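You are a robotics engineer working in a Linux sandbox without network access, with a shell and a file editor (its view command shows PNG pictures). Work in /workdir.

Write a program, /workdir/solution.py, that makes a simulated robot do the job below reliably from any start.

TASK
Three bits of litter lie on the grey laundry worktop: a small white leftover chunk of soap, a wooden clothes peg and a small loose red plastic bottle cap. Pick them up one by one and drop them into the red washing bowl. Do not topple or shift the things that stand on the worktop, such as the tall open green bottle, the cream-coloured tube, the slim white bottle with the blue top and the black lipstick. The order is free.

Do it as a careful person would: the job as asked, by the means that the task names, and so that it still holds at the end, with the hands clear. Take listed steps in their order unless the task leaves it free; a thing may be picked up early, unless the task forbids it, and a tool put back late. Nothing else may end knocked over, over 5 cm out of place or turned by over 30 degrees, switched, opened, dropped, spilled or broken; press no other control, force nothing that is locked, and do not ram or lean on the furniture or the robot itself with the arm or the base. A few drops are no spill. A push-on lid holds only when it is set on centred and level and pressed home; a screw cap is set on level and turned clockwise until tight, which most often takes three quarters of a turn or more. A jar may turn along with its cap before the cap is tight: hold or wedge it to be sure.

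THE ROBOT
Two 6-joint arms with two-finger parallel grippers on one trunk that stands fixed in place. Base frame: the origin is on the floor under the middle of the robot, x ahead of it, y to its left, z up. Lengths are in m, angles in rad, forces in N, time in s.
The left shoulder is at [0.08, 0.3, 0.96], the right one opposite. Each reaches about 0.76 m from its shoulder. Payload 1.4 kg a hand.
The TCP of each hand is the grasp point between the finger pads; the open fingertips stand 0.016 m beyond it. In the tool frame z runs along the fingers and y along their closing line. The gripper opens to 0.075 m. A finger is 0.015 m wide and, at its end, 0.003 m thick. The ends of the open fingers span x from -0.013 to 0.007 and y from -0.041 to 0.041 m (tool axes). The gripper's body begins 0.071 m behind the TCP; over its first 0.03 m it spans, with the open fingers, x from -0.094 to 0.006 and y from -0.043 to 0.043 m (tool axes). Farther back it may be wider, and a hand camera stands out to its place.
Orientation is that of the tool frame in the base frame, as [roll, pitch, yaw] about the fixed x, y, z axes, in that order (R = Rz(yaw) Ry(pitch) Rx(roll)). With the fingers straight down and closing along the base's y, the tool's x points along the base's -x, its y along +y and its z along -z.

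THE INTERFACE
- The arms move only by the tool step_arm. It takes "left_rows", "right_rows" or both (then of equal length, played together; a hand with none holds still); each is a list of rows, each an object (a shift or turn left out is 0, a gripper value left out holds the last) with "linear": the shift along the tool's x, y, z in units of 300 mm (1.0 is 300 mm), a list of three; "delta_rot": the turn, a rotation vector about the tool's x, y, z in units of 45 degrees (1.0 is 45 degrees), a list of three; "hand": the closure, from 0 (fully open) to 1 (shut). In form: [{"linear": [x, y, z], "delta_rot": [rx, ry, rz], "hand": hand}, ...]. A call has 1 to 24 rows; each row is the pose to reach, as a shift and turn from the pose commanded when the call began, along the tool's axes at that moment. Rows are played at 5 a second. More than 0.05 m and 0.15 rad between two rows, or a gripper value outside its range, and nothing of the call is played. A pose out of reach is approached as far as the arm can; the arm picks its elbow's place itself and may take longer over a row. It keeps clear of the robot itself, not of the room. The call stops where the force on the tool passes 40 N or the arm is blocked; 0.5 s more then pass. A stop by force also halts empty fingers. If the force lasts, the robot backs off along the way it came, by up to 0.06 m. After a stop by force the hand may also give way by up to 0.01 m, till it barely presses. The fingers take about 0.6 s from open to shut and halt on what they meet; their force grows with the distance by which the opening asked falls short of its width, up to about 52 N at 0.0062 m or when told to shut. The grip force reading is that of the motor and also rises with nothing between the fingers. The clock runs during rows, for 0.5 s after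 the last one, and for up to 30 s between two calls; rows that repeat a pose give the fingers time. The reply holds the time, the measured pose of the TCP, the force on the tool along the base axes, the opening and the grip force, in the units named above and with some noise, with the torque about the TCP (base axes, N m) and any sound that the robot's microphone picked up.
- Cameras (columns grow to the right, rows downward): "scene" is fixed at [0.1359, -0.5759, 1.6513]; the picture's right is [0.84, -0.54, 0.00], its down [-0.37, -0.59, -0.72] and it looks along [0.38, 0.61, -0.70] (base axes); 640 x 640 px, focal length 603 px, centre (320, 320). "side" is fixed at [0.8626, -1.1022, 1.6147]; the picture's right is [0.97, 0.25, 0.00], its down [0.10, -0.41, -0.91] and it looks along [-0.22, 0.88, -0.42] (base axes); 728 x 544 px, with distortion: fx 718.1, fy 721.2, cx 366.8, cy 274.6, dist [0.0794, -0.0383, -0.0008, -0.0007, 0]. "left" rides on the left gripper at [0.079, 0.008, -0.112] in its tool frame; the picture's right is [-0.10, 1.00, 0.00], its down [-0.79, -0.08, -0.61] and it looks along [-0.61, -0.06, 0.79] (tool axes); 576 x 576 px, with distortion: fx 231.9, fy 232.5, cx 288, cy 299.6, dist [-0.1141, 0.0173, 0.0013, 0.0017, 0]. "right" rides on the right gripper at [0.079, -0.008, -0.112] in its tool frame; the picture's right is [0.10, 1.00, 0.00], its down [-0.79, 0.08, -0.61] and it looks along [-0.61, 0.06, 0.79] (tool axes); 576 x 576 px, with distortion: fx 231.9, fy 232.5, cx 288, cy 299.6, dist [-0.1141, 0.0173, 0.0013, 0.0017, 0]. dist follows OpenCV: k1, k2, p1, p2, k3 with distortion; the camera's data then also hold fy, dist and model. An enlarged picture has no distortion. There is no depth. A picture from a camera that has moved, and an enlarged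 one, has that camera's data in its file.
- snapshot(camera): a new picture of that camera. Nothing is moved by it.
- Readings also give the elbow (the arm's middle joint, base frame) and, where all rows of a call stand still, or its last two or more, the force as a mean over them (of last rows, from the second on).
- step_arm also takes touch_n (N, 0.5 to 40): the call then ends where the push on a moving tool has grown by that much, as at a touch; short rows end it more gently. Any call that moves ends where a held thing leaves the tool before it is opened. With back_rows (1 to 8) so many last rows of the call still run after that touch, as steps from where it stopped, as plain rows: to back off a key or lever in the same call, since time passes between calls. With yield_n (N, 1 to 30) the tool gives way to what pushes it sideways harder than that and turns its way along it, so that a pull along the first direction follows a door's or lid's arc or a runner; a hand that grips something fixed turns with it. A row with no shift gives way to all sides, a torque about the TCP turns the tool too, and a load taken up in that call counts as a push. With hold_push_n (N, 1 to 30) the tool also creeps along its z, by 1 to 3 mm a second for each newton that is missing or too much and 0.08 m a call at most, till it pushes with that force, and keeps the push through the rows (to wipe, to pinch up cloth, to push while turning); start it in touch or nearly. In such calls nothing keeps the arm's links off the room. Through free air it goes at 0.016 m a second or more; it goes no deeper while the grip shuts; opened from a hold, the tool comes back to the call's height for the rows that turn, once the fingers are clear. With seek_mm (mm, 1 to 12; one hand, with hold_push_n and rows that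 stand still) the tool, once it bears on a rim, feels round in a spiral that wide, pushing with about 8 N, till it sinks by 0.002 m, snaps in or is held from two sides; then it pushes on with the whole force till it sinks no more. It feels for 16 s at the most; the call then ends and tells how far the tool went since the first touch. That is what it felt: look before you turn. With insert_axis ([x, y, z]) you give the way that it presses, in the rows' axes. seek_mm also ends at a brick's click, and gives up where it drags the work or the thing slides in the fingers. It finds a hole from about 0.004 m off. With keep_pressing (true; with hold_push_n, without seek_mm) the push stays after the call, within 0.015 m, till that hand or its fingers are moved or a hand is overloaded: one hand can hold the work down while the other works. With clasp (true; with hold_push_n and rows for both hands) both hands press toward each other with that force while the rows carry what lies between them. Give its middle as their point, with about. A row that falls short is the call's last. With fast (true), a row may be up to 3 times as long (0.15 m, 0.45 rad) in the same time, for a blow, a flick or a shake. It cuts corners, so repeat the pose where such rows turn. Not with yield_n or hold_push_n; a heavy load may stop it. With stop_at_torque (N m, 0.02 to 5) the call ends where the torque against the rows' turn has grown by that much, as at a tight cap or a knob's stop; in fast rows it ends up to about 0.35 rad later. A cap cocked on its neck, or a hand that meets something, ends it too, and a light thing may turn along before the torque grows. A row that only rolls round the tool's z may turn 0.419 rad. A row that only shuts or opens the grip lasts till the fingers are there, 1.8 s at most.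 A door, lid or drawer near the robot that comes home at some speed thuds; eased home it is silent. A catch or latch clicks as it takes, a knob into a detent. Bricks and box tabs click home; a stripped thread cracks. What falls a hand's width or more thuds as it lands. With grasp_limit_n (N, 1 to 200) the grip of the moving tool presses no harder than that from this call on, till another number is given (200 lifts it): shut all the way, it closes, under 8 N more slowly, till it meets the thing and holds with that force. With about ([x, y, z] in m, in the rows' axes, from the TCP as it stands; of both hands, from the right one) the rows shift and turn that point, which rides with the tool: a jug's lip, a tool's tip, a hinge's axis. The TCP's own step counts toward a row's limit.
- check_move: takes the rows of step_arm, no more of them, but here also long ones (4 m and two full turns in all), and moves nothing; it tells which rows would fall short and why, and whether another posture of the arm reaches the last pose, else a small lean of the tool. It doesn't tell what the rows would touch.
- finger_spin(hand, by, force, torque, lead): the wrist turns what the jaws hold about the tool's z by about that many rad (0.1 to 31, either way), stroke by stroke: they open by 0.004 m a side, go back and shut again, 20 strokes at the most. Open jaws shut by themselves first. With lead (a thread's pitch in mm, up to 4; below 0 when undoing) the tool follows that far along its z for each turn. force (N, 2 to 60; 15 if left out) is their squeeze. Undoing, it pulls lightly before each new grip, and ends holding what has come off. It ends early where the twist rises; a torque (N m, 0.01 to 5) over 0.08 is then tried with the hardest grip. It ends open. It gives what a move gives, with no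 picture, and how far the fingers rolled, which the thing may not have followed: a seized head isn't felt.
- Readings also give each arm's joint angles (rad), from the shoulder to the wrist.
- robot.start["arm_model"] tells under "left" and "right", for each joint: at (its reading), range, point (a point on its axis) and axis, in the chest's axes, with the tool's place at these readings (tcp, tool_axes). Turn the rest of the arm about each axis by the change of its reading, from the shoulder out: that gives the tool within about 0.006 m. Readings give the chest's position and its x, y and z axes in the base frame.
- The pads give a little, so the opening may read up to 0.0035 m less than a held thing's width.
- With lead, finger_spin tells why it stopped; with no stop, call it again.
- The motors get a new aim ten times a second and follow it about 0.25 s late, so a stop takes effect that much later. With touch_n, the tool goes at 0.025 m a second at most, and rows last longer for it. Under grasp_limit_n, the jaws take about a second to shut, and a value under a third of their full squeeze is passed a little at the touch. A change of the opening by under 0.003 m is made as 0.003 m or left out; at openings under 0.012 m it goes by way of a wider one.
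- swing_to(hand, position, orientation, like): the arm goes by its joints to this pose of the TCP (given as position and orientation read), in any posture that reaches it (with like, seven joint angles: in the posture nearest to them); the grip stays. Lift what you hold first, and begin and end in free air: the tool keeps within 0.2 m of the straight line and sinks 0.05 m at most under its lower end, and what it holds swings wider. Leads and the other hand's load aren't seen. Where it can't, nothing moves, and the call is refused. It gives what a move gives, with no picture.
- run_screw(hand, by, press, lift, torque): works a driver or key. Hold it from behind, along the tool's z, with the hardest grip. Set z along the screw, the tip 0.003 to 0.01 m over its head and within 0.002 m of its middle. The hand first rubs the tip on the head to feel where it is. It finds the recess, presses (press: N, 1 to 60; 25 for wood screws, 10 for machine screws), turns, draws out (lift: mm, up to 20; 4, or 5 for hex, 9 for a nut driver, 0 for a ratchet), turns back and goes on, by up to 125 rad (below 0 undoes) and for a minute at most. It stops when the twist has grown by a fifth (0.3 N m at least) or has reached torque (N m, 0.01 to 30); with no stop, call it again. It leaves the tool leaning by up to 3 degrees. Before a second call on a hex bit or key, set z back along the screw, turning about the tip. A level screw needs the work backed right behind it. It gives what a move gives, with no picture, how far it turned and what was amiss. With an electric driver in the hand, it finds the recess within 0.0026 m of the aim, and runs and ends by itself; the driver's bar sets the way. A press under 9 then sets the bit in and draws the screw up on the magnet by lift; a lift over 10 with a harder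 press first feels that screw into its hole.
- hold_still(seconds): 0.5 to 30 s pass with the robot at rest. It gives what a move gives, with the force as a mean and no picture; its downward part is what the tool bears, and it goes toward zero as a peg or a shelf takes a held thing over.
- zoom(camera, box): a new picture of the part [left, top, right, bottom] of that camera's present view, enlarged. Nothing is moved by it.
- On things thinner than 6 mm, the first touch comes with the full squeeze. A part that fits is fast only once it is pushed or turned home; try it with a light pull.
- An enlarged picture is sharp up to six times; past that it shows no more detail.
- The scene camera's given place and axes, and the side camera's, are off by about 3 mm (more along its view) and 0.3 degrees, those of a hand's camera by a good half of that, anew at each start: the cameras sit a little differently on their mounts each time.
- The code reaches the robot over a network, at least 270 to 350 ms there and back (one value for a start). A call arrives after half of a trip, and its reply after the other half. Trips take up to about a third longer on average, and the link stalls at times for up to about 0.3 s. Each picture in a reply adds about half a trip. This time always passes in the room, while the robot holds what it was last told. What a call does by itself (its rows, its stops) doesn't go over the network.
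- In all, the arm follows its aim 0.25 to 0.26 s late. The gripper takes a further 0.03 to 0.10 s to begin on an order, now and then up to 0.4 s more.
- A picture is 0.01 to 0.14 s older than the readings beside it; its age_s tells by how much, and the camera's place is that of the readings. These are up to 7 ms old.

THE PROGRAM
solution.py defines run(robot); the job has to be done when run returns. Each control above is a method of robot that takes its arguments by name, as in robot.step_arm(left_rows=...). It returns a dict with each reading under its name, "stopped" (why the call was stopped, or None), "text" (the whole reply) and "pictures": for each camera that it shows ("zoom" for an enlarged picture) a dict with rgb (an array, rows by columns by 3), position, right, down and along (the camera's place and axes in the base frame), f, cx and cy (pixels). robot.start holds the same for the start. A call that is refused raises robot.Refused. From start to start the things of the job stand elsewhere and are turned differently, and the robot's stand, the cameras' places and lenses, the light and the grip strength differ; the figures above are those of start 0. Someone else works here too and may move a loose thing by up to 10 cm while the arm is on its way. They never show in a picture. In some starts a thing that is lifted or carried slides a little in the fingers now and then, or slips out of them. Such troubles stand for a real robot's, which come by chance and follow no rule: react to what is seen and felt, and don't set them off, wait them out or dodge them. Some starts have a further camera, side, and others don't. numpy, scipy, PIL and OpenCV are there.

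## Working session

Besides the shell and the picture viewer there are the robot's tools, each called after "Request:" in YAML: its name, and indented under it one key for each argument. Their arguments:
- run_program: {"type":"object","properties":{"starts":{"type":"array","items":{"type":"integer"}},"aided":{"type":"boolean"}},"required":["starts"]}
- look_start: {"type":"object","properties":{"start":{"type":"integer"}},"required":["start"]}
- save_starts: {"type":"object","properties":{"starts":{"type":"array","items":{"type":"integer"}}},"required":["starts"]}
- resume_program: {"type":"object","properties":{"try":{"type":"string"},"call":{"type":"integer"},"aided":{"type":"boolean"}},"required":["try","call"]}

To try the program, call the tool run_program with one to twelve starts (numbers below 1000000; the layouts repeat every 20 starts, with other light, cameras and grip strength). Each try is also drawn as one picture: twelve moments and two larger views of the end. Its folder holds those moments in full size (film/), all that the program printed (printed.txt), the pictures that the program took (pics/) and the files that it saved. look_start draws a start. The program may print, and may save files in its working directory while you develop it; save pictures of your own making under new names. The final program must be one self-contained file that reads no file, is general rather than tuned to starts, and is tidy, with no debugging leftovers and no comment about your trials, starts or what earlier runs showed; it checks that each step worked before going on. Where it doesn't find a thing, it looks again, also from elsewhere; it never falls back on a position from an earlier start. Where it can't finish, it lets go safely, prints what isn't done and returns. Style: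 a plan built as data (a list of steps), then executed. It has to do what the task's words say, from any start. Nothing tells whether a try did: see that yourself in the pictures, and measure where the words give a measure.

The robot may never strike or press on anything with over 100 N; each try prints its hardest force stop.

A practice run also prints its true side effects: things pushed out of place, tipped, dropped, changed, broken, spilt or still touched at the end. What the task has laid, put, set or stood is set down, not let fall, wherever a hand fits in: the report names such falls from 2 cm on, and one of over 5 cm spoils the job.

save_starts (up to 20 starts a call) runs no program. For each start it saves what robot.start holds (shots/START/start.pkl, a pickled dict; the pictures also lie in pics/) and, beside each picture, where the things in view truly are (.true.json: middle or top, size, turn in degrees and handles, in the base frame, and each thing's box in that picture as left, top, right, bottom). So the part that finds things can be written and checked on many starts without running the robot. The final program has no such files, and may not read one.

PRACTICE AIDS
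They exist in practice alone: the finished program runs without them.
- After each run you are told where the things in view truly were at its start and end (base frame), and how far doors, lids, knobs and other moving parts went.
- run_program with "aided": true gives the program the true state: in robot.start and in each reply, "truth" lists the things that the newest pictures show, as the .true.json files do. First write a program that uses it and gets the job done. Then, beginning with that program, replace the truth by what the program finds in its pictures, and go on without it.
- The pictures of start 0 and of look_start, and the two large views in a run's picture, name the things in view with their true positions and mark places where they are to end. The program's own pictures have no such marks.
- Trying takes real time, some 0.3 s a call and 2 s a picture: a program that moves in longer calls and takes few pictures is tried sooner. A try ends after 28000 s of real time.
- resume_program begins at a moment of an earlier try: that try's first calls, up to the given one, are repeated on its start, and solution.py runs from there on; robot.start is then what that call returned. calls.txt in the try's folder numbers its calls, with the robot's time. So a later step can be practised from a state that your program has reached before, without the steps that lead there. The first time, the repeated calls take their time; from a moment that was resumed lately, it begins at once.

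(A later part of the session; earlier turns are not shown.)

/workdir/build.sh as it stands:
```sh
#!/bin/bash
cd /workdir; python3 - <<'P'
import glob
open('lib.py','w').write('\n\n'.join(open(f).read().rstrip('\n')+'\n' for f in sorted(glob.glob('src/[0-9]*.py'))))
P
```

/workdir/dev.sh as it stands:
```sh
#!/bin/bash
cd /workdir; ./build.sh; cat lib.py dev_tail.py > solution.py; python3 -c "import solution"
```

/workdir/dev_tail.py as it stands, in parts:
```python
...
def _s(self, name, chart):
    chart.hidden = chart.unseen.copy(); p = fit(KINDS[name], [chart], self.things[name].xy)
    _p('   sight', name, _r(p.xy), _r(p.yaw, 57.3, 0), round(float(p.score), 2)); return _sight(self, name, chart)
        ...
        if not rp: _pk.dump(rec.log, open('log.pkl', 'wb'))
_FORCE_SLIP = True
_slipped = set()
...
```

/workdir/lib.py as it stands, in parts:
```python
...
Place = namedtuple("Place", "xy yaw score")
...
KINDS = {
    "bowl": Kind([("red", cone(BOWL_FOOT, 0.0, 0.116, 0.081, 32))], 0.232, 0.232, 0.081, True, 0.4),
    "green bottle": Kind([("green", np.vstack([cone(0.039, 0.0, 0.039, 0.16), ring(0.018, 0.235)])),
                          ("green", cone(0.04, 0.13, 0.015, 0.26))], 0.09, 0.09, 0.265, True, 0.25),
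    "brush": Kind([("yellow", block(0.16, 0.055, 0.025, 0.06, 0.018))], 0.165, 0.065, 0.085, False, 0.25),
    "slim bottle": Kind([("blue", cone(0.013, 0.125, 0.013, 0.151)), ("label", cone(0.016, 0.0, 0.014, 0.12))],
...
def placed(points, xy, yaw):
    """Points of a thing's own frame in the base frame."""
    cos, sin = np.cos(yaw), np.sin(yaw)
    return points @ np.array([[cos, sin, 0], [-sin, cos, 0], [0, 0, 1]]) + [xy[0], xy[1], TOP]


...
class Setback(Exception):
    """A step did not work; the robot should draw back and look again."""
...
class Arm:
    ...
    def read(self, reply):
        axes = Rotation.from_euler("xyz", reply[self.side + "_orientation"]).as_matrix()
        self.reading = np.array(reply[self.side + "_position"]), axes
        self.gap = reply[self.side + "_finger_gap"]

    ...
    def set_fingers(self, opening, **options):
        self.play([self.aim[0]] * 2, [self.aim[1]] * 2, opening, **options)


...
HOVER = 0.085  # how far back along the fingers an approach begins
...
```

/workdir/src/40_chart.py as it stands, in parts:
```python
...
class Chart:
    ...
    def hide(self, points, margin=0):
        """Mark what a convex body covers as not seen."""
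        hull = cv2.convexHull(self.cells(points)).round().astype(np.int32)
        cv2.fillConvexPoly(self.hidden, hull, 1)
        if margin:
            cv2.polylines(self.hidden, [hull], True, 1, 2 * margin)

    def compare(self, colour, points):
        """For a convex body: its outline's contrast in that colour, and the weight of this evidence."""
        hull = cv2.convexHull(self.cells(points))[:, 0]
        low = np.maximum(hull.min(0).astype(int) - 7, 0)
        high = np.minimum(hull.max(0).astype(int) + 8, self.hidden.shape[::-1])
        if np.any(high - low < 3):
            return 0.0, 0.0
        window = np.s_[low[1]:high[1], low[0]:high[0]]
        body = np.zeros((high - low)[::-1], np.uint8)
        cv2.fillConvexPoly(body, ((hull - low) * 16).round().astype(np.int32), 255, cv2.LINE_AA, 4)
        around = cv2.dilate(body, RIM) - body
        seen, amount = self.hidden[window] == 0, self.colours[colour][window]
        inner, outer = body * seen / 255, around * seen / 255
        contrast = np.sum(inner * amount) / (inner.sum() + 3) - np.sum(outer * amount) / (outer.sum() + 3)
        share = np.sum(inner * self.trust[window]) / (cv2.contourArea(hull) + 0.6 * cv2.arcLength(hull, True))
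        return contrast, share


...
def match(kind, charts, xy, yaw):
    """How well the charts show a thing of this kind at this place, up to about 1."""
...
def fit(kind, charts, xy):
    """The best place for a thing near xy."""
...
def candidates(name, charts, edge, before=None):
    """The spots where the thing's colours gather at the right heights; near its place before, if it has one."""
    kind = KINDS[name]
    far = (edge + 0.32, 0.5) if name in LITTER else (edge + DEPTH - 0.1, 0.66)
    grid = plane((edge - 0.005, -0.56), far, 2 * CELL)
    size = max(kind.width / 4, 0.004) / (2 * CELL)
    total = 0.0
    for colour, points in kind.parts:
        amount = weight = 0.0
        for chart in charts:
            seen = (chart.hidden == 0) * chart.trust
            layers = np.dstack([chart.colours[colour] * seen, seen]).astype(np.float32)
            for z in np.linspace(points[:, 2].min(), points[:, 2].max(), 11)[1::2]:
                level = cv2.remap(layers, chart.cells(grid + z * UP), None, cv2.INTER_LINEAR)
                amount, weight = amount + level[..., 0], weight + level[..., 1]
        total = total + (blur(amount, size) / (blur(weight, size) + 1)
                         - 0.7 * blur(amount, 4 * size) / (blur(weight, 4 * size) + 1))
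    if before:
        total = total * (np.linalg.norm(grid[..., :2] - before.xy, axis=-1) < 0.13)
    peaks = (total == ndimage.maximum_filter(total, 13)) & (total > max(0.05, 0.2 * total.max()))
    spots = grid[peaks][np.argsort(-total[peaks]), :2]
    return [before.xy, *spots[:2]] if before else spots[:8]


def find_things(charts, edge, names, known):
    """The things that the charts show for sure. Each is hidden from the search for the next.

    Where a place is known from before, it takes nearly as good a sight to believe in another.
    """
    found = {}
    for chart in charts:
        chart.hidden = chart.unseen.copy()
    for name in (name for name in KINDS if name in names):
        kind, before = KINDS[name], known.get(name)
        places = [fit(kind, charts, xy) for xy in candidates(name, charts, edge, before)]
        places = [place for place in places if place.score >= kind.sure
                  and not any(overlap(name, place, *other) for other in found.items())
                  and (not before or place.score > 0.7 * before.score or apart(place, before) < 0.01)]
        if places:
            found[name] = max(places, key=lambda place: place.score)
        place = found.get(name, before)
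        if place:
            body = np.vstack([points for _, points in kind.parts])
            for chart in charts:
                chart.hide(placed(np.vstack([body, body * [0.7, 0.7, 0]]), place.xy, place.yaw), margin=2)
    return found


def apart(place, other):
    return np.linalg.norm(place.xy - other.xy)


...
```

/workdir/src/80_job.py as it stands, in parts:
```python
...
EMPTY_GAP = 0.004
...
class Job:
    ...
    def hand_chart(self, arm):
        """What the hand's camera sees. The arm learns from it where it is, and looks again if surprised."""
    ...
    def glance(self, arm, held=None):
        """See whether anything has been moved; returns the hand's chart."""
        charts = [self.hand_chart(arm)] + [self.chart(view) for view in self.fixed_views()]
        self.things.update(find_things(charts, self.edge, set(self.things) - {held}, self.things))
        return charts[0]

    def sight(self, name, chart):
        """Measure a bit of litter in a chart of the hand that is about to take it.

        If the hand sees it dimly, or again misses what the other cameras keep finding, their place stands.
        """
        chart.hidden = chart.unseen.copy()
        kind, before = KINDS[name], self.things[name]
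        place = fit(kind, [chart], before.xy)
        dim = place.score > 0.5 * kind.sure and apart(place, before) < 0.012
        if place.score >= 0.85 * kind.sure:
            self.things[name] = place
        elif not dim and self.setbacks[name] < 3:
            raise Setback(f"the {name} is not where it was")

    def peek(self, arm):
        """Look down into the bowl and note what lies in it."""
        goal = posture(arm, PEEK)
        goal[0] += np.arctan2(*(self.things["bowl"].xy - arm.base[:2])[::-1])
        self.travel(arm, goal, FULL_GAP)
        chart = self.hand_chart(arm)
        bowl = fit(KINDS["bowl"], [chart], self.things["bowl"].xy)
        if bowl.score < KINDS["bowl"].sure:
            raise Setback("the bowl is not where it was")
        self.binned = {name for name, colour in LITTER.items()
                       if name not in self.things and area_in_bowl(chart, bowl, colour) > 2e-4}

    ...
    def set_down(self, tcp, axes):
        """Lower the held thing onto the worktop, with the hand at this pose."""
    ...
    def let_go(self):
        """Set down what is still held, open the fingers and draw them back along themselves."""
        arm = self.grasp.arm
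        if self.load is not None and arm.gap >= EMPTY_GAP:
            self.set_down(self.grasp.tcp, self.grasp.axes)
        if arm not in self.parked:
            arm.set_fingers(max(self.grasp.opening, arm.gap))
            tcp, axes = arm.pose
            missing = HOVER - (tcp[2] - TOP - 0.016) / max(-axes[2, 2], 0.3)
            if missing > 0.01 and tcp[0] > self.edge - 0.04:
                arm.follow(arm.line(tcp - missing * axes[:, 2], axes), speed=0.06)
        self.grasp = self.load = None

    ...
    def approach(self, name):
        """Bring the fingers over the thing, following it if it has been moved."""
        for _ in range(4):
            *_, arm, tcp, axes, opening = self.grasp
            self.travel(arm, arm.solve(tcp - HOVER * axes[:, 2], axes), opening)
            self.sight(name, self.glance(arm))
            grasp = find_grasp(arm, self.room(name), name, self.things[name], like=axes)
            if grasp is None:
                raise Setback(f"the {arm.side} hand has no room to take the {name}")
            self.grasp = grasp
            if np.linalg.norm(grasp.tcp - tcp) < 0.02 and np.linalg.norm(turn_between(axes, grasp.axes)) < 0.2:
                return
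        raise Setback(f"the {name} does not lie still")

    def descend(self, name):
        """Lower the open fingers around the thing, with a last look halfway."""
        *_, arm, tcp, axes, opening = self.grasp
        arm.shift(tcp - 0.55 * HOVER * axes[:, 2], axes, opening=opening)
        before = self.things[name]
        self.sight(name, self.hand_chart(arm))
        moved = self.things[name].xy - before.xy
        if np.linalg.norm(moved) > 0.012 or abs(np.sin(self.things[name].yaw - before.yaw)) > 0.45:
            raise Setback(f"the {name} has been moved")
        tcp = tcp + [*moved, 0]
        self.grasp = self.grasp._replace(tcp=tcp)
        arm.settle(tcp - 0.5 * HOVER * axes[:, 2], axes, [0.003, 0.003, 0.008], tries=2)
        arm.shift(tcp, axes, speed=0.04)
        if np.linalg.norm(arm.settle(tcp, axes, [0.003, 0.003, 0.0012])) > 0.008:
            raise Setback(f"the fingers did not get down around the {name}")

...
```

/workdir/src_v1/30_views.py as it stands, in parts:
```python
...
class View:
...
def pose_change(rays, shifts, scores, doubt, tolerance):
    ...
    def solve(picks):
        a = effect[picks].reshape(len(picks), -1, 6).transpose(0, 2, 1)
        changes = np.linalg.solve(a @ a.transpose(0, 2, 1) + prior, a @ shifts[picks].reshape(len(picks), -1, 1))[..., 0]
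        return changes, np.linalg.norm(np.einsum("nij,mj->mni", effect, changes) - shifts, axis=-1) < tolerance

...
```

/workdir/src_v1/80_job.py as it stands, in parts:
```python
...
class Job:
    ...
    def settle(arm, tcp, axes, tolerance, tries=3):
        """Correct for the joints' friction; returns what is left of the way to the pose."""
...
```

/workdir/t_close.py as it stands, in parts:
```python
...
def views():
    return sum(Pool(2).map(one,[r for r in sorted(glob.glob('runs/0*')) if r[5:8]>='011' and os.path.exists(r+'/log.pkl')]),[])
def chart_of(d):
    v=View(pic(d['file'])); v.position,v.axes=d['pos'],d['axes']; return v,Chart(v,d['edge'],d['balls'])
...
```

```bash
cd /workdir; python3 - <<'P'
def rep(a,b):
    global s
    assert s.count(a)==1,(s.count(a),a)
    s=s.replace(a,b)
f='src/40_chart.py'; s=open(f).read()
rep('''    def compare(self, colour, points):
''','''    def hide_thing(self, name, place):
        body = np.vstack([points for _, points in KINDS[name].parts])
        self.hide(placed(np.vstack([body, body * [0.7, 0.7, 0]]), place.xy, place.yaw), margin=2)

    def compare(self, colour, points):
''')
rep('''            body = np.vstack([points for _, points in kind.parts])
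            for chart in charts:
                chart.hide(placed(np.vstack([body, body * [0.7, 0.7, 0]]), place.xy, place.yaw), margin=2)
''','''            for chart in charts:
                chart.hide_thing(name, place)
''')
open(f,'w').write(s)
f='src/80_job.py'; s=open(f).read()
a=s.index('    def sight(self, name, chart):'); b=s.index('    def peek(self, arm):')
s=s[:a]+'''    def sight(self, name, chart):
        """The place of a bit of litter in a chart of the hand that is about to take it.

        If the hand sees it only dimly, or keeps missing what the other cameras find, their place stands.
        """
        chart.hidden = chart.unseen.copy()
        for other in self.things.keys() - {name}:
            chart.hide_thing(other, self.things[other])
        kind, before = KINDS[name], self.things[name]
        place = fit(kind, [chart], before.xy)
        if place.score >= 0.85 * kind.sure:
            return place
        dim = place.score > 0.5 * kind.sure and apart(place, before) < 0.012
        if not dim and self.setbacks[name] < 3:
            raise Setback(f"the {name} is not where it was")
        return before

'''+s[b:]
rep("            self.sight(name, self.glance(arm))\n","            self.things[name] = self.sight(name, self.glance(arm))\n")
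a=s.index('        before = self.things[name]\n        self.sight(name, self.hand_chart'); b=s.index('        arm.settle(tcp - 0.5 * HOVER')
s=s[:a]+'''        if apart(self.sight(name, self.hand_chart(arm)), self.things[name]) > 0.012:
            raise Setback(f"the {name} has been moved")
'''+s[b:]
open(f,'w').write(s)
f='dev_tail.py'; s=open(f).read()
rep("chart.hidden = chart.unseen.copy(); p = fit","chart.hidden = chart.unseen.copy(); [chart.hide_thing(o, q) for o, q in self.things.items() if o != name]; p = fit")
rep("_FORCE_SLIP = True","_FORCE_SLIP = False")
open(f,'w').write(s)
P
./dev.sh; cat > t_close3.py <<'P'
from t_close import *
FULL={n[:4]:n for n in KINDS}
def things_at(d):
    # last 'see' lines before this sight
    T={}
    for l in open('runs/'+d['run']+'/debug.txt'):
        for m in re.finditer(r'(\w+)\((-?\d+),(-?\d+),(\d+)\|',l): T[FULL[m[1]]]=Place(np.array([float(m[2]),float(m[3])])/1000,np.radians(float(m[4])),1)
        m=re.match(r'\[\d+\] release (\w+)',l)
        if m: T.pop(m[1],None)
        if 'sight '+d['name']+' [%.1f, %.1f]'%tuple(1000*d['xy']) in l: return T
def ev(d):
    v,ch=chart_of(d); k=KINDS[d['name']]; T=things_at(d); p0=fit(k,[ch],T[d['name']].xy)
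    for o,q in T.items():
        if o!=d['name']: ch.hide_thing(o,q)
    p=fit(k,[ch],T[d['name']].xy)
    if abs(p.score-p0.score)>0.04 or apart(p,p0)>0.0025: return f"{d['run'][2:]:10s} {d['name']}{'H' if d['half'] else ' '} {p0.score:.2f}->{p.score:.2f} {np.round(1000*p0.xy)}->{np.round(1000*p.xy)} prior {1000*T[d['name']].xy}"
if __name__=='__main__':
    V=views(); R=[r for r in Pool(2).map(ev,V) if r]; print(len(V)); print('\n'.join(R))
P
time python3 t_close3.py
```

```text
noreg runs/015_start41 18
noreg runs/015_start41 156
noreg runs/015_start44 168
noreg runs/015_start44 203
noreg runs/015_start44 324
236
1_start4   soap  0.68->0.69 [ 535.0 -196.0]->[ 538.0 -197.0] prior [ 537.0 -195.0]
1_start4   soapH 0.63->0.64 [ 533.0 -195.0]->[ 538.0 -196.0] prior [ 537.0 -195.0]
3_start13  soapH 0.06->0.11 [ 574.0 -280.0]->[ 613.0 -278.0] prior [ 591.0 -288.0]
3_start13  soap  0.56->0.60 [ 650.0 -363.0]->[ 646.0 -361.0] prior [ 650.0 -363.0]
3_start13  soapH 0.51->0.57 [ 645.0 -361.0]->[ 650.0 -357.0] prior [ 650.0 -363.0]
5_start41  capH 0.64->0.73 [ 651.0  189.0]->[ 651.0  189.0] prior [ 651.0  189.0]
5_start44  soap  0.63->0.65 [ 534.0 -189.0]->[ 539.0 -189.0] prior [ 536.0 -189.0]
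5_start44  soapH 0.04->0.05 [ 535.0 -186.0]->[ 538.0 -186.0] prior [ 536.0 -189.0]
5_start44  soap  0.60->0.61 [ 539.0 -257.0]->[ 545.0 -257.0] prior [ 541.0 -258.0]
5_start44  soapH 0.40->0.44 [ 541.0 -257.0]->[ 543.0 -253.0] prior [ 541.0 -258.0]
5_start44  cap  0.38->0.47 [ 674.0  211.0]->[ 671.0  213.0] prior [ 672.0  205.0]
5_start44  cap  0.35->0.47 [ 667.0  217.0]->[ 673.0  209.0] prior [ 672.0  205.0]
5_start44  cap  0.38->0.48 [ 674.0  211.0]->[ 671.0  213.0] prior [ 672.0  205.0]
5_start44  cap  0.35->0.47 [ 666.0  218.0]->[ 673.0  208.0] prior [ 672.0  205.0]
5_start44  capH 0.31->0.37 [ 650.0  234.0]->[ 671.0  209.0] prior [ 672.0  205.0]
5_start44  cap  0.37->0.47 [ 673.0  212.0]->[ 673.0  211.0] prior [ 672.0  205.0]
5_start44  cap  0.34->0.47 [ 669.0  215.0]->[ 673.0  208.0] prior [ 672.0  205.0]
5_start44  capH 0.32->0.37 [ 649.0  236.0]->[ 672.0  209.0] prior [ 672.0  205.0]
5_start53  cap  0.37->0.55 [ 680.0  131.0]->[ 682.0  128.0] prior [ 681.0  129.0]
5_start53  capH 0.27->0.45 [ 681.0  129.0]->[ 681.0  128.0] prior [ 681.0  129.0]
real	0m54.864s
user	1m33.996s
sys	0m6.262s
```

```bash
cd /workdir; ./build.sh; awk 'length>120{print FILENAME":"FNR": "length}' src/*.py; python3 -m pyflakes lib.py 2>&1 | head; python3 - <<'P'
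import ast,re
src=open('lib.py').read(); t=ast.parse(src)
names=[]
for n in ast.walk(t):
    if isinstance(n,(ast.FunctionDef,ast.ClassDef)): names.append(n.name)
    if isinstance(n,ast.Name) and isinstance(n.ctx,ast.Store): names.append(n.id)
    if isinstance(n,ast.Attribute) and isinstance(n.ctx,ast.Store): names.append(n.attr)
print([n for n in sorted(set(names)) if len(re.findall(r'\b'+n+r'\b',src))<2])
P
wc -l lib.py; sed -n 1,135p src/80_job.py
```

```text
src/30_views.py:102: 121
python3.13: No module named pyflakes
[]
1233 lib.py
# --------------------------------------------------------------------------- the job

GRIP_FORCE = 20.0
EMPTY_GAP = 0.004
ATTEMPTS = 6  # for each bit of litter
NEAREST_EDGE = 0.45  # where the worktop is taken to begin until the arms are out of the camera's way
HEADROOM = 0.18  # kept over all of the worktop until it is known what stands there
# Joint angles of the left arm; the right arm's are their mirror images.
PARKED = (1.0, 0.04, 1.68, 1.42, 0.0, 0.0)
LOOKOUTS = ((-0.27, 0.2, 0.85, 1.4, 0.07, -0.1), (-0.35, 0.3, 0.9, 0.8, 0.0, 1.8), (0.1, 0.2, 0.85, 1.4, -0.1, 0.1))
PEEK = (-0.1, 0.54, 0.72, 0.7, 0.0, 1.8)  # into the bowl; the swing counts from its bearing


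def posture(arm, joints):
    return np.multiply(joints, 1 if arm.side == "left" else [-1, 1, 1, 1, -1, -1])


class Job:
    """What the robot knows, and the actions of the plan. An action raises Setback if it did not work."""

    def __init__(self, robot):
        self.robot = robot
        self.arms = [Arm(robot, side) for side in BASES]
        self.fixed_cameras = [name for name in ("scene", "side") if name in robot.start["pictures"]]
        self.edge = NEAREST_EDGE
        self.side_pose = None  # the side camera's, once matched to the scene camera
        self.references = []  # the fixed cameras' views of the worktop, to match the hands' pictures to
        self.things = {}  # the places of what is on the worktop
        self.binned = set()  # the litter that the last look into the bowl showed
        self.surveyed = False
        self.setbacks = dict.fromkeys(LITTER, 0)
        self.parked = set()
        self.calibrated = set()
        self.grasp = self.load = None

    # ---- looking

    def chart(self, view, carrier=None):
        """The view as a chart, less what the arms hide."""
        centres, radii = [], []
        for arm in self.arms:
            balls, sizes = body_balls(arm.base, arm.joints, arm.gap)
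            count = FINGERS + len(PALM_BALLS) if arm is carrier else len(sizes)
            centres.extend(balls[:count])
            radii.extend(sizes[:count] + (0.001 if arm is carrier else 0.018))
        return Chart(view, self.edge, (centres, radii))

    def fixed_views(self):
        views = [View(self.robot.snapshot(camera=name)["pictures"][name]) for name in self.fixed_cameras]
        for view in views[1:]:
            if self.side_pose:
                view.position, view.axes = self.side_pose
            elif register(view, views[0], self.edge, (0.008, 0.006)):
                self.side_pose = view.position, view.axes
        return views

    def hand_chart(self, arm):
        """What the hand's camera sees. The arm learns from it where it is, and looks again if surprised."""
        for _ in range(3):
            view, believed = arm.view(), arm.pose[0]
            known = arm in self.calibrated
            doubt = (0.03, 0.007) if known else (0.06, 0.012)
            if any(register(view, reference, self.edge, doubt) for reference in self.references):
                arm.learn(view)
                self.calibrated.add(arm)
            if not known or np.linalg.norm(arm.pose[0] - believed) < 0.008:
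                break
        return self.chart(view, arm)

    def look_out(self, lookout):
        """The charts of both hands from a lookout, one arm after the other."""
        charts = []
        for arm in self.arms:
            self.travel(arm, posture(arm, lookout), FULL_GAP)
            chart = self.hand_chart(arm)
            if arm in self.calibrated:
                charts.append(chart)
            self.park(arm)
        return charts

    def survey(self, name):
        """Find the things, from more and more places while one is missing; returns those that were seen."""
        self.references = self.fixed_views()
        self.edge = find_edge(self.references[0])
        charts = [self.chart(view) for view in self.references]
        known, wanted = self.things, {name, "bowl"} | (set() if self.surveyed else STANDING)
        for count, lookout in enumerate([*LOOKOUTS, None]):
            found = find_things(charts, self.edge, set(KINDS) - self.binned, known)
            self.things = {**known, **found}
            enough = wanted <= set(found) and self.calibrated == set(self.arms) and count >= self.setbacks[name]
            if enough or lookout is None:
                self.surveyed = True
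                return found
            charts += self.look_out(lookout)

    def glance(self, arm, held=None):
        """See whether anything has been moved; returns the hand's chart."""
        charts = [self.hand_chart(arm)] + [self.chart(view) for view in self.fixed_views()]
        self.things.update(find_things(charts, self.edge, set(self.things) - {held}, self.things))
        return charts[0]

    def sight(self, name, chart):
        """The place of a bit of litter in a chart of the hand that is about to take it.

        If the hand sees it only dimly, or keeps missing what the other cameras find, their place stands.
        """
        chart.hidden = chart.unseen.copy()
        for other in self.things.keys() - {name}:
            chart.hide_thing(other, self.things[other])
        kind, before = KINDS[name], self.things[name]
        place = fit(kind, [chart], before.xy)
        if place.score >= 0.85 * kind.sure:
            return place
        dim = place.score > 0.5 * kind.sure and apart(place, before) < 0.012
        if not dim and self.setbacks[name] < 3:
            raise Setback(f"the {name} is not where it was")
        return before

    def peek(self, arm):
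        """Look down into the bowl and note what lies in it."""
        goal = posture(arm, PEEK)
        goal[0] += np.arctan2(*(self.things["bowl"].xy - arm.base[:2])[::-1])
        self.travel(arm, goal, FULL_GAP)
        chart = self.hand_chart(arm)
        bowl = fit(KINDS["bowl"], [chart], self.things["bowl"].xy)
        if bowl.score < KINDS["bowl"].sure:
            raise Setback("the bowl is not where it was")
        self.binned = {name for name, colour in LITTER.items()
                       if name not in self.things and area_in_bowl(chart, bowl, colour) > 2e-4}

    # ---- moving

    def room(self, without=None):
        return Room(self.edge, self.things, without, 0.0 if self.surveyed else HEADROOM)
```

```bash
cd /workdir; python3 - <<'P'
def rep(a,b):
    global s
    assert s.count(a)==1,(s.count(a),a)
    s=s.replace(a,b)
f='src/30_views.py'; s=open(f).read()
rep('''        changes = np.linalg.solve(a @ a.transpose(0, 2, 1) + prior, a @ shifts[picks].reshape(len(picks), -1, 1))[..., 0]
''','''        b = shifts[picks].reshape(len(picks), -1, 1)
        changes = np.linalg.solve(a @ a.transpose(0, 2, 1) + prior, a @ b)[..., 0]
''')
open(f,'w').write(s)
f='src/80_job.py'; s=open(f).read()
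rep('''        if self.load is not None and arm.gap >= EMPTY_GAP:
            self.set_down(self.grasp.tcp, self.grasp.axes)
''','''        if self.load is not None:
            arm.set_fingers(0.0)  # empty fingers shut all the way
            if arm.gap >= EMPTY_GAP:
                self.set_down(self.grasp.tcp, self.grasp.axes)
''')
open(f,'w').write(s)
P
./dev.sh; sed -n 132,345p src/80_job.py; for d in runs/01[1-5]_*; do python3 - $d <<'P'
import sys,re
t=open(sys.argv[1]+'/debug.txt').read()
b=re.search(r'TRUTH brus \[(\d+)',t); e=sorted(set(re.findall(r' e(0\.\d+)',t)))
print([round(1000*float(x))-(int(b[1])-88) for x in e],end=' ')
P
done
```

```text
    def room(self, without=None):
        return Room(self.edge, self.things, without, 0.0 if self.surveyed else HEADROOM)

    def travel(self, arm, goal, opening):
        path, clear = find_route(arm, self.room(), goal, max(opening, arm.gap))
        if not clear:
            raise Setback("there is no free way for the arm")
        self.parked.discard(arm)
        arm.follow(path, opening=opening)

    def park(self, arm):
        """Take the arm out of the way: first back from the worktop's front, if it hangs below that."""
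        if arm not in self.parked:
            tcp, axes = arm.pose
            if tcp[2] < TOP - 0.005 and tcp[0] > 0.27:
                arm.shift(np.array([0.27, tcp[1], tcp[2] + 0.01]), axes, speed=0.12)
            arm.follow(find_route(arm, self.room(), posture(arm, PARKED), arm.gap)[0], speed=0.17)
            self.parked.add(arm)

    def haul(self, goal):
        """Carry the held thing until the arm has these joint angles."""
        name, arm = self.grasp.name, self.grasp.arm
        path, clear = find_route(arm, self.room(name), goal, arm.gap, self.load)
        if not clear:
            raise Setback(f"there is no free way for the {name}")
        arm.follow(path, speed=0.1)
        self.check_hold()

    def check_hold(self):
        if self.grasp.arm.gap < EMPTY_GAP:
            raise Setback(f"the {self.grasp.name} has slipped out of the fingers")

    def set_down(self, tcp, axes):
        """Lower the held thing onto the worktop, with the hand at this pose."""
        arm = self.grasp.arm
        self.haul(arm.solve(tcp - 0.6 * HOVER * axes[:, 2], axes))
        self.hand_chart(arm)
        arm.shift(tcp, axes, speed=0.04)
        arm.settle(tcp, axes, [0.006, 0.006, 0.002])
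        self.load = None

    def let_go(self):
        """Set down what is still held, open the fingers and draw them back along themselves."""
        arm = self.grasp.arm
        if self.load is not None:
            arm.set_fingers(0.0)  # empty fingers shut all the way
            if arm.gap >= EMPTY_GAP:
                self.set_down(self.grasp.tcp, self.grasp.axes)
        if arm not in self.parked:
            arm.set_fingers(max(self.grasp.opening, arm.gap))
            tcp, axes = arm.pose
            missing = HOVER - (tcp[2] - TOP - 0.016) / max(-axes[2, 2], 0.3)
            if missing > 0.01 and tcp[0] > self.edge - 0.04:
                arm.follow(arm.line(tcp - missing * axes[:, 2], axes), speed=0.06)
        self.grasp = self.load = None

    def withdraw(self):
        """Let go and park both arms; False if they can't be. A move that is stopped is planned anew."""
        for attempt in range(4):
            if attempt == 2:  # what is held can't be set down, so the fingers open where they are
                self.load = None
            try:
                if self.grasp:
                    self.let_go()
                for arm in self.arms:
                    self.park(arm)
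                return True
            except Setback as setback:
                print(f"Setback while drawing back: {setback}")
        return False

    def recover(self, name):
        """Draw back after a setback; the thing will be sought anew, each time from more places."""
        drawn_back = self.withdraw()
        self.setbacks[name] += 1
        self.things.pop(name, None)
        return drawn_back

    # ---- the plan's actions

    def locate(self, name):
        """Find this bit of litter, the bowl and what stands about. Litter that isn't there may be in the bowl."""
        for arm in self.arms:
            self.park(arm)
        found = self.survey(name)
        if "bowl" not in found:
            self.things.pop("bowl", None)
            raise Setback("the bowl is not to be seen")
        if name not in found:
            self.things.pop(name, None)
            for arm in self.arms:
                self.peek(arm)
                if name in self.binned:
                    return
                self.park(arm)
            raise Setback(f"the {name} is not to be seen")

    def choose(self, name):
        """Choose the arm and its grasp; an arm that also reaches the bowl goes first."""
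        picks = [find_pick(arm, self.room(name), name, self.things[name]) for arm in self.arms
                 if arm in self.calibrated]
        if not any(picks):
            raise Setback(f"neither hand has room to take the {name}")
        self.grasp = min(filter(None, picks), key=lambda pick: pick[0])[1]

    def approach(self, name):
        """Bring the fingers over the thing, following it if it has been moved."""
        for _ in range(4):
            *_, arm, tcp, axes, opening = self.grasp
            self.travel(arm, arm.solve(tcp - HOVER * axes[:, 2], axes), opening)
            self.things[name] = self.sight(name, self.glance(arm))
            grasp = find_grasp(arm, self.room(name), name, self.things[name], like=axes)
            if grasp is None:
                raise Setback(f"the {arm.side} hand has no room to take the {name}")
            self.grasp = grasp
            if np.linalg.norm(grasp.tcp - tcp) < 0.02 and np.linalg.norm(turn_between(axes, grasp.axes)) < 0.2:
                return
        raise Setback(f"the {name} does not lie still")

    def descend(self, name):
        """Lower the open fingers around the thing, with a last look halfway."""
        *_, arm, tcp, axes, opening = self.grasp
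        arm.shift(tcp - 0.55 * HOVER * axes[:, 2], axes, opening=opening)
        if apart(self.sight(name, self.hand_chart(arm)), self.things[name]) > 0.012:
            raise Setback(f"the {name} has been moved")
        arm.settle(tcp - 0.5 * HOVER * axes[:, 2], axes, [0.003, 0.003, 0.008], tries=2)
        arm.shift(tcp, axes, speed=0.04)
        if np.linalg.norm(arm.settle(tcp, axes, [0.003, 0.003, 0.0012])) > 0.008:
            raise Setback(f"the fingers did not get down around the {name}")

    def grip(self, name):
        arm = self.grasp.arm
        arm.set_fingers(0.0, grasp_limit_n=GRIP_FORCE)
        if not EMPTY_GAP < arm.gap < self.grasp.opening - 0.005:
            raise Setback(f"the fingers shut to {1000 * arm.gap:.0f} mm, so they have not got the {name}")
        self.load = load_balls(name, self.things[name], *arm.pose)

    def lift(self, name):
        arm = self.grasp.arm
        arm.follow(find_lift(arm, self.room(name)), speed=0.06)
        self.check_hold()

    def carry(self, name):
        """Bring the thing over the bowl, and see that the bowl is still there."""
        arm = self.grasp.arm
        self.glance(arm, held=name)
        for _ in range(3):
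            bowl = self.things["bowl"].xy
            drop = find_drop(arm, self.room(name), self.load, self.grasp.opening)
            if drop is None:
                self.hand_over(name)
                raise Setback(f"the {arm.side} hand does not reach the bowl")
            self.haul(drop[1])
            self.glance(arm, held=name)
            if np.linalg.norm(self.things["bowl"].xy - bowl) < 0.015:
                return
        raise Setback("the bowl does not stand still")

    def hand_over(self, name):
        """Set the held thing down within the other arm's reach, if there is such a spot."""
        taker = next(arm for arm in self.arms if arm is not self.grasp.arm)
        spot = find_spot(self.grasp, taker, self.room(name), self.things[name])
        if spot:
            self.set_down(*spot)

    def release(self, name):
        arm = self.grasp.arm
        if np.linalg.norm(carried(self.load, *arm.pose)[0, :2] - self.things["bowl"].xy) > 0.085:
            raise Setback(f"the {name} is not over the bowl")
        self.load = None
        del self.things[name]
        arm.set_fingers(self.grasp.opening)
        if arm.gap < self.grasp.opening - 0.008:
            raise Setback("the fingers did not open")

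    def confirm(self, name):
        arm, self.grasp = self.grasp.arm, None
        self.peek(arm)
        if name not in self.binned:
            raise Setback(f"the {name} does not show in the bowl")
        print(f"The {name} is in the bowl.")


Step = namedtuple("Step", "action thing")
ACTIONS = (Job.locate, Job.choose, Job.approach, Job.descend, Job.grip, Job.lift, Job.carry, Job.release, Job.confirm)


def make_plan(job):
    """The steps for the litter that is not in the bowl yet. A bit that has failed twice waits for the others."""
    left = [thing for thing in LITTER if thing not in job.binned and job.setbacks[thing] < ATTEMPTS]
    left.sort(key=lambda thing: job.setbacks[thing] // 2)
    return [Step(action, thing) for thing in left for action in ACTIONS]


def execute(job, plan):
    """Run the steps up to the first setback and draw back; False if the arms are stuck."""
    for action, thing in plan:
        try:
            if thing not in job.binned:
                action(job, thing)
        except Setback as setback:
            print(f"Setback with the {thing}: {setback}")
            return job.recover(thing)
    return job.withdraw()


def run(robot):
    job = Job(robot)
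    for _ in range(ATTEMPTS * len(LITTER)):
        plan = make_plan(job)
        if not plan or not execute(job, plan):
            break
    for thing in LITTER:
[-4] [-2] [-2] [-4] [0] [-20] [0] [-4] [-4, -2] [-10] [-4] [-2, 0] [4] [2] [2] [-2] [-2] [10] [-2] [-4] [-2] [0] [-8] [-2] [4] [0] [-4] [-6] [-2] 
```

```bash
cd /workdir; python3 - <<'P'
def rep(a,b):
    global s
    assert s.count(a)==1,(s.count(a),a)
    s=s.replace(a,b)
f='src/80_job.py'; s=open(f).read()
rep('''        print(f"The {name} is in the bowl.")
''','')
rep('''        if thing not in job.binned:
            print(f"Not done: the {thing} has not been seen in the bowl.")
''','''        if thing in job.binned:
            print(f"The {thing} is in the bowl.")
        else:
            print(f"Not done: the {thing} has not been seen in the bowl.")
''')
open(f,'w').write(s)
P
cat >> dev_tail.py <<'P'
_FORCE_RELAY = True
if _FORCE_RELAY:
    _fd, _fp = find_drop, find_pick
    def find_drop(arm, *a): return None if arm.side == 'right' else _fd(arm, *a)
    def find_pick(arm, room, name, place): return None if arm.side == 'left' and place.xy[1] < -0.12 else _fp(arm, room, name, place)
P
./dev.sh
```

```text
(no output)
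```

Request:
run_program:
  starts: [61,66,76]
  aided: true

```text
start 61: the program ran to its end; ended at 408 s after 154 calls; force stops 0; side effects: none; picture: runs/016_start61/film.png
truly, at the start (base frame, m): bar of soap middle [0.578, -0.185, 0.918], turned -110.0 degrees; washing bowl middle [0.78, 0.068, 0.95], turned -180.0 degrees; clothes peg middle [0.552, -0.07, 0.915], turned 69.0 degrees; lid middle [0.62, 0.208, 0.924], turned 180.0 degrees; hand cream tube middle [0.786, -0.215, 0.997], turned 33.0 degrees; conditioner bottle middle [0.655, -0.166, 0.981], turned 5.0 degrees; lipstick middle [0.64, 0.368, 0.935], turned 180.0 degrees; tumble dryer program dial middle [0.574, 0.178, 0.776], turned to -0.0 degrees (shut 0.0, open 315.0); lipstick cap middle [0.64, 0.368, 0.96], turned 180.0 degrees; tumble dryer water tank middle [0.656, 0.361, 0.768], slid to 0.0 (shut 0.0, open 0.2); tumble dryer start button middle [0.582, -0.082, 0.76], slid to -0.0 (shut 0.0, open 0.002); washing machine start button middle [0.582, 0.524, 0.76], slid to -0.0 (shut 0.0, open 0.002); conditioner flip lid middle [0.655, -0.166, 1.057], turned to -0.0 degrees (shut 0.0, open 150.0); tumble dryer power button middle [0.582, 0.023, 0.76], slid to -0.0 (shut 0.0, open 0.002); scrubbing brush middle [0.608, 0.603, 0.952], turned -90.0 degrees; washing machine power button middle [0.582, 0.629, 0.76], slid to -0.0 (shut 0.0, open 0.002)
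truly, at the end (base frame, m): bar of soap middle [0.82, 0.05, 0.922], turned -87.0 degrees; washing bowl middle [0.786, 0.059, 0.95], turned 179.0 degrees; clothes peg middle [0.786, 0.096, 0.919], turned -154.0 degrees; lid middle [0.746, 0.108, 0.932], turned -109.0 degrees; hand cream tube middle [0.786, -0.215, 0.997], turned 33.0 degrees; conditioner bottle middle [0.655, -0.166, 0.981], turned 5.0 degrees; lipstick middle [0.64, 0.368, 0.935], turned 180.0 degrees; scrubbing brush middle [0.608, 0.603, 0.952], turned -90.0 degrees
truly, parts that move: tumble dryer program dial turns from 0 (shut) to 315 (open) degrees: -0 at the start, -0 to -0 on the way, -0 at the end; tumble dryer water tank slides from 0 (shut) to 200 (open) mm: 0 at the start, 0 to 0 on the way, 0 at the end; tumble dryer start button slides from 0 (shut) to 2 (open) mm: -0 at the start, -0 to -0 on the way, -0 at the end; washing machine start button slides from 0 (shut) to 2 (open) mm: -0 at the start, -0 to -0 on the way, -0 at the end; conditioner flip lid turns from 0 (shut) to 150 (open) degrees: -0 at the start, -0 to -0 on the way, -0 at the end; tumble dryer power button slides from 0 (shut) to 2 (open) mm: -0 at the start, -0 to -0 on the way, -0 at the end; washing machine power button slides from 0 (shut) to 2 (open) mm: -0 at the start, -0 to -0 on the way, -0 at the end; laundry liquid pump slides from 0 (shut) to 30 (open) mm: -0 at the start, -0 to -0 on the way, -0 at the end
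Setback with the soap: the soap is not where it was
Setback with the soap: the right hand does not reach the bowl
The soap is in the bowl.
The cap is in the bowl.
The peg is in the bowl.

start 66: the program ran to its end; ended at 475 s after 181 calls; force stops 0; side effects: none; picture: runs/016_start66/film.png
truly, at the start (base frame, m): bar of soap middle [0.592, -0.191, 0.918], turned -148.0 degrees; washing bowl middle [0.73, 0.017, 0.95], turned -180.0 degrees; clothes peg middle [0.508, -0.133, 0.915], turned -7.0 degrees; lid middle [0.57, 0.157, 0.924], turned 180.0 degrees; hand cream tube middle [0.742, -0.326, 0.997], turned 179.0 degrees; conditioner bottle middle [0.764, -0.242, 0.981], turned 59.0 degrees; lipstick middle [0.59, 0.317, 0.935], turned 180.0 degrees; lipstick cap middle [0.59, 0.317, 0.96], turned 180.0 degrees; tumble dryer water tank middle [0.606, 0.311, 0.768], slid to 0.0 (shut 0.0, open 0.2); tumble dryer program dial middle [0.524, 0.128, 0.776], turned to -0.0 degrees (shut 0.0, open 315.0); tumble dryer start button middle [0.532, -0.132, 0.76], slid to -0.0 (shut 0.0, open 0.002); washing machine start button middle [0.532, 0.474, 0.76], slid to -0.0 (shut 0.0, open 0.002); scrubbing brush middle [0.558, 0.553, 0.952], turned -90.0 degrees; tumble dryer power button middle [0.532, -0.027, 0.76], slid to -0.0 (shut 0.0, open 0.002); washing machine power button middle [0.532, 0.579, 0.76], slid to -0.0 (shut 0.0, open 0.002); toilet cleaner bottle middle [0.761, 0.306, 1.041], turned 22.0 degrees
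truly, at the end (base frame, m): bar of soap middle [0.778, 0.01, 0.945], turned 0.0 degrees; washing bowl middle [0.737, 0.015, 0.95], turned -179.0 degrees; clothes peg middle [0.689, 0.004, 0.92], turned 69.0 degrees; lid middle [0.693, 0.061, 0.932], turned -118.0 degrees; hand cream tube middle [0.742, -0.326, 0.997], turned 179.0 degrees; conditioner bottle middle [0.764, -0.242, 0.981], turned 59.0 degrees; lipstick middle [0.59, 0.317, 0.935], turned 180.0 degrees; scrubbing brush middle [0.558, 0.553, 0.952], turned -90.0 degrees; lipstick cap middle [0.59, 0.317, 0.96], turned 180.0 degrees
truly, parts that move: tumble dryer water tank slides from 0 (shut) to 200 (open) mm: 0 at the start, 0 to 0 on the way, 0 at the end; tumble dryer program dial turns from 0 (shut) to 315 (open) degrees: -0 at the start, -0 to -0 on the way, -0 at the end; tumble dryer start button slides from 0 (shut) to 2 (open) mm: -0 at the start, -0 to -0 on the way, -0 at the end; washing machine start button slides from 0 (shut) to 2 (open) mm: -0 at the start, -0 to -0 on the way, -0 at the end; tumble dryer power button slides from 0 (shut) to 2 (open) mm: -0 at the start, -0 to -0 on the way, -0 at the end; washing machine power button slides from 0 (shut) to 2 (open) mm: -0 at the start, -0 to -0 on the way, -0 at the end; conditioner flip lid turns from 0 (shut) to 150 (open) degrees: -0 at the start, -0 to -0 on the way, -0 at the end; washing machine program dial turns from 0 (shut) to 315 (open) degrees: -0 at the start, -0 to -0 on the way, -0 at the end
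Setback with the soap: stopped in row 7 (right hand): the held thing left the tool; the commanded pose is now the measured one
Setback with the soap: the right hand does not reach the bowl
Setback with the peg: the right hand does not reach the bowl
The soap is in the bowl.
The cap is in the bowl.
The peg is in the bowl.

start 76: the program ran to its end; ended at 474 s after 179 calls; force stops 0; side effects: none; picture: runs/016_start76/film.png
truly, at the start (base frame, m): bar of soap middle [0.607, -0.268, 0.918], turned -131.0 degrees; washing bowl middle [0.73, -0.055, 0.95], turned -180.0 degrees; clothes peg middle [0.529, -0.192, 0.915], turned -177.0 degrees; lid middle [0.57, 0.085, 0.924], turned 180.0 degrees; hand cream tube middle [0.543, -0.409, 0.997], turned 144.0 degrees; conditioner bottle middle [0.744, -0.346, 0.981], turned 104.0 degrees; lipstick middle [0.59, 0.245, 0.935], turned 180.0 degrees; tumble dryer start button middle [0.532, -0.232, 0.76], slid to -0.0 (shut 0.0, open 0.002); washing machine start button middle [0.532, 0.374, 0.76], slid to -0.0 (shut 0.0, open 0.002); lipstick cap middle [0.59, 0.245, 0.96], turned 180.0 degrees; scrubbing brush middle [0.558, 0.453, 0.952], turned -90.0 degrees; tumble dryer power button middle [0.532, -0.127, 0.76], slid to -0.0 (shut 0.0, open 0.002); tumble dryer water tank middle [0.606, 0.211, 0.768], slid to 0.0 (shut 0.0, open 0.2); washing machine power button middle [0.532, 0.479, 0.76], slid to -0.0 (shut 0.0, open 0.002); tumble dryer program dial middle [0.524, 0.028, 0.776], turned to -0.0 degrees (shut 0.0, open 315.0); washing machine program dial middle [0.524, 0.634, 0.776], turned to -0.0 degrees (shut 0.0, open 315.0)
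truly, at the end (base frame, m): bar of soap middle [0.77, -0.039, 0.922], turned -55.0 degrees; washing bowl middle [0.734, -0.054, 0.95], turned 179.0 degrees; clothes peg middle [0.709, -0.073, 0.919], turned -135.0 degrees; lid middle [0.699, -0.05, 0.932], turned 32.0 degrees; hand cream tube middle [0.543, -0.409, 0.997], turned 144.0 degrees; conditioner bottle middle [0.744, -0.346, 0.981], turned 104.0 degrees; lipstick middle [0.59, 0.245, 0.935], turned 180.0 degrees; scrubbing brush middle [0.558, 0.453, 0.952], turned -90.0 degrees
truly, parts that move: tumble dryer start button slides from 0 (shut) to 2 (open) mm: -0 at the start, -0 to -0 on the way, -0 at the end; washing machine start button slides from 0 (shut) to 2 (open) mm: -0 at the start, -0 to -0 on the way, -0 at the end; tumble dryer power button slides from 0 (shut) to 2 (open) mm: -0 at the start, -0 to -0 on the way, -0 at the end; tumble dryer water tank slides from 0 (shut) to 200 (open) mm: 0 at the start, 0 to 0 on the way, 0 at the end; washing machine power button slides from 0 (shut) to 2 (open) mm: -0 at the start, -0 to -0 on the way, -0 at the end; tumble dryer program dial turns from 0 (shut) to 315 (open) degrees: -0 at the start, -0 to -0 on the way, -0 at the end; washing machine program dial turns from 0 (shut) to 315 (open) degrees: -0 at the start, -0 to -0 on the way, -0 at the end; conditioner flip lid turns from 0 (shut) to 150 (open) degrees: -0 at the start, -0 to -0 on the way, -0 at the end
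Setback with the soap: the soap is not where it was
Setback with the soap: the right hand does not reach the bowl
Setback with the peg: the right hand does not reach the bowl
The soap is in the bowl.
The cap is in the bowl.
The peg is in the bowl.
```

```bash
cd /workdir; grep -B12 -A12 "SETBACK stopped" runs/016_start66/debug.txt | grep -v " reg " | cut -c1-170; grep -E "TRUTH soap|TRUTH peg|^\[[0-9]+\] (carry|grip)" runs/016_start66/debug.txt | cut -c1-120 | tail -24
```

```text
[17]    see~3 e0.468 bowl(733,23,0|0.68) gree(766,330,0|0.37) brus(560,568,88|0.54) slim(770,-236,0|0.59) tube(746,-321,3|0.62) lips(592,326,0|0.75) cap(572,165,0|0.82) p
[17]    sight soap [595.5, -183.8] 33.0 0.72
[17] approach soap t48 right tcp [551.0, -213.0, 1002.0] lean 32 gap 65.9 elbow 0.76/0.81 lead [4.0, 3.0, -3.0] load  cost 0.6
[19]    sight soap [595.5, -183.8] 31.0 0.71
[19]    settle [-0.0, 1.5, -2.9] -> [-0.0, 1.5, -2.9] rot [-0.2, -0.0, -0.4] lead [2.3, 3.0, -2.6]
[20]    settle [0.5, -1.2, -0.1] -> [0.5, -1.2, -0.1] rot [-0.2, 0.3, 0.5] lead [2.8, 1.8, -2.7]
[20] descend soap t57 right tcp [590.0, -186.0, 928.0] lean 32 gap 65.9 elbow 0.73/0.79 lead [3.0, 2.0, -3.0] load  
[21] grip soap t60 right tcp [595.0, -185.0, 930.0] lean 33 gap 39.6 elbow 0.73/0.78 lead [-1.0, 1.0, -4.0] load [596.0, -184.0, 918.0] 
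[22]       TRUTH soap [586.0, -190.0, 918.0] -147.0 0 moved 6
[22]    !! 62.7 stopped in row 7 (right hand): the held thing left the tool; the commanded pose is now the measured one []
[22] SETBACK stopped in row 7 (right hand): the held thing left the tool; the commanded pose is now the measured one
[22] lift soap t63 right tcp [588.0, -187.0, 961.0] lean 34 gap 24.4 elbow 0.74/0.79 lead [0.0, 0.0, 0.0] load [589.0, -186.0, 950.0] 
[28]    see~2 e0.468 bowl(733,23,0|0.67) gree(766,330,0|0.37) brus(562,569,87|0.55) slim(770,-235,0|0.59) tube(746,-321,2|0.64) lips(592,326,0|0.74) cap(572,165,0|0.81) p
[34]    see~4 e0.468 bowl(733,23,0|0.74) gree(766,330,0|0.37) brus(562,569,87|0.55) slim(770,-235,0|0.59) tube(746,-321,3|0.56) lips(592,326,0|0.76) cap(572,165,0|0.85) p
[34] choose soap t99 right tcp [187.0, -498.0, 947.0] lean 0 gap 74.7 elbow 1.68/1.69 lead [0.0, -0.0, -1.0] load  cost 0.8
[39]    see~3 e0.468 bowl(733,23,0|0.68) gree(766,330,0|0.37) brus(562,568,87|0.55) slim(770,-236,0|0.59) tube(746,-321,3|0.62) lips(592,326,0|0.75) cap(572,165,0|0.82) p
[39]    sight soap [589.6, -182.9] 33.0 0.71
[39] approach soap t108 right tcp [547.0, -214.0, 1001.0] lean 32 gap 65.9 elbow 0.80/0.85 lead [3.0, 4.0, -2.0] load  cost 0.8
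[41]    sight soap [591.3, -181.7] 33.0 0.71
[52]       TRUTH soap [500.0, 49.0, 919.0] -158.0 1 moved 5
[52] carry soap t142 right tcp [501.0, 51.0, 928.0] lean 33 gap 39.6 elbow 0.59/0.66 lead [0.0, -2.0, -4.0] load  
[66] grip cap t176 left tcp [571.0, 165.0, 929.0] lean 32 gap 34.4 elbow 0.90/0.86 lead [-3.0, 2.0, -11.0] load [572.0, 
[74] carry cap t187 left tcp [701.0, 34.0, 1060.0] lean 81 gap 34.4 elbow 0.76/0.70 lead [1.0, 2.0, -12.0] load [704.0, 
[91] grip peg t232 right tcp [507.0, -127.0, 928.0] lean 24 gap 11.5 elbow 0.96/1.00 lead [-1.0, -0.0, -6.0] load [511.0
[92]       TRUTH peg [508.0, -133.0, 960.0] -7.0 0 moved 45
[96]       TRUTH peg [494.0, -80.0, 964.0] -7.0 0 moved 55
[98]       TRUTH peg [512.0, -74.0, 918.0] -7.0 0 moved 50
[99]       TRUTH peg [512.0, -74.0, 915.0] -7.0 0 moved 3
[99] carry peg t250 right tcp [513.0, -72.0, 928.0] lean 24 gap 11.5 elbow 0.71/0.76 lead [1.0, -4.0, -8.0] load  
[121]       TRUTH peg [512.0, -78.0, 915.0] -7.0 0 moved 4
[121] grip peg t312 left tcp [506.0, -70.0, 926.0] lean 44 gap 11.1 elbow 0.77/0.68 lead [-1.0, 5.0, -9.0] load [515.0, 
[122]       TRUTH peg [514.0, -80.0, 952.0] -7.0 3 moved 37
[126]       TRUTH peg [673.0, -10.0, 1085.0] -20.0 32 moved 219
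[127]       TRUTH peg [712.0, 12.0, 1059.0] -23.0 36 moved 52
[130] carry peg t324 left tcp [702.0, 27.0, 1065.0] lean 81 gap 11.1 elbow 0.71/0.61 lead [3.0, 5.0, -16.0] load [716.0,
[131]       TRUTH peg [685.0, 6.0, 920.0] 68.0 90 moved 142
[166] grip soap t440 left tcp [497.0, 54.0, 927.0] lean 36 gap 40.0 elbow 0.94/0.88 lead [-4.0, 6.0, -9.0] load [502.0, 
[167]       TRUTH soap [501.0, 48.0, 953.0] -158.0 2 moved 34
[171]       TRUTH soap [688.0, 21.0, 1054.0] 160.0 44 moved 214
[172]       TRUTH soap [698.0, 21.0, 1047.0] 158.0 45 moved 12
[175] carry soap t452 left tcp [692.0, 33.0, 1057.0] lean 79 gap 39.6 elbow 0.80/0.73 lead [4.0, 4.0, -4.0] load [702.0,
[176]       TRUTH soap [778.0, 10.0, 945.0] 0.0 90 moved 130
[176]       TRUTH peg [689.0, 4.0, 920.0] 69.0 90 moved 4
```

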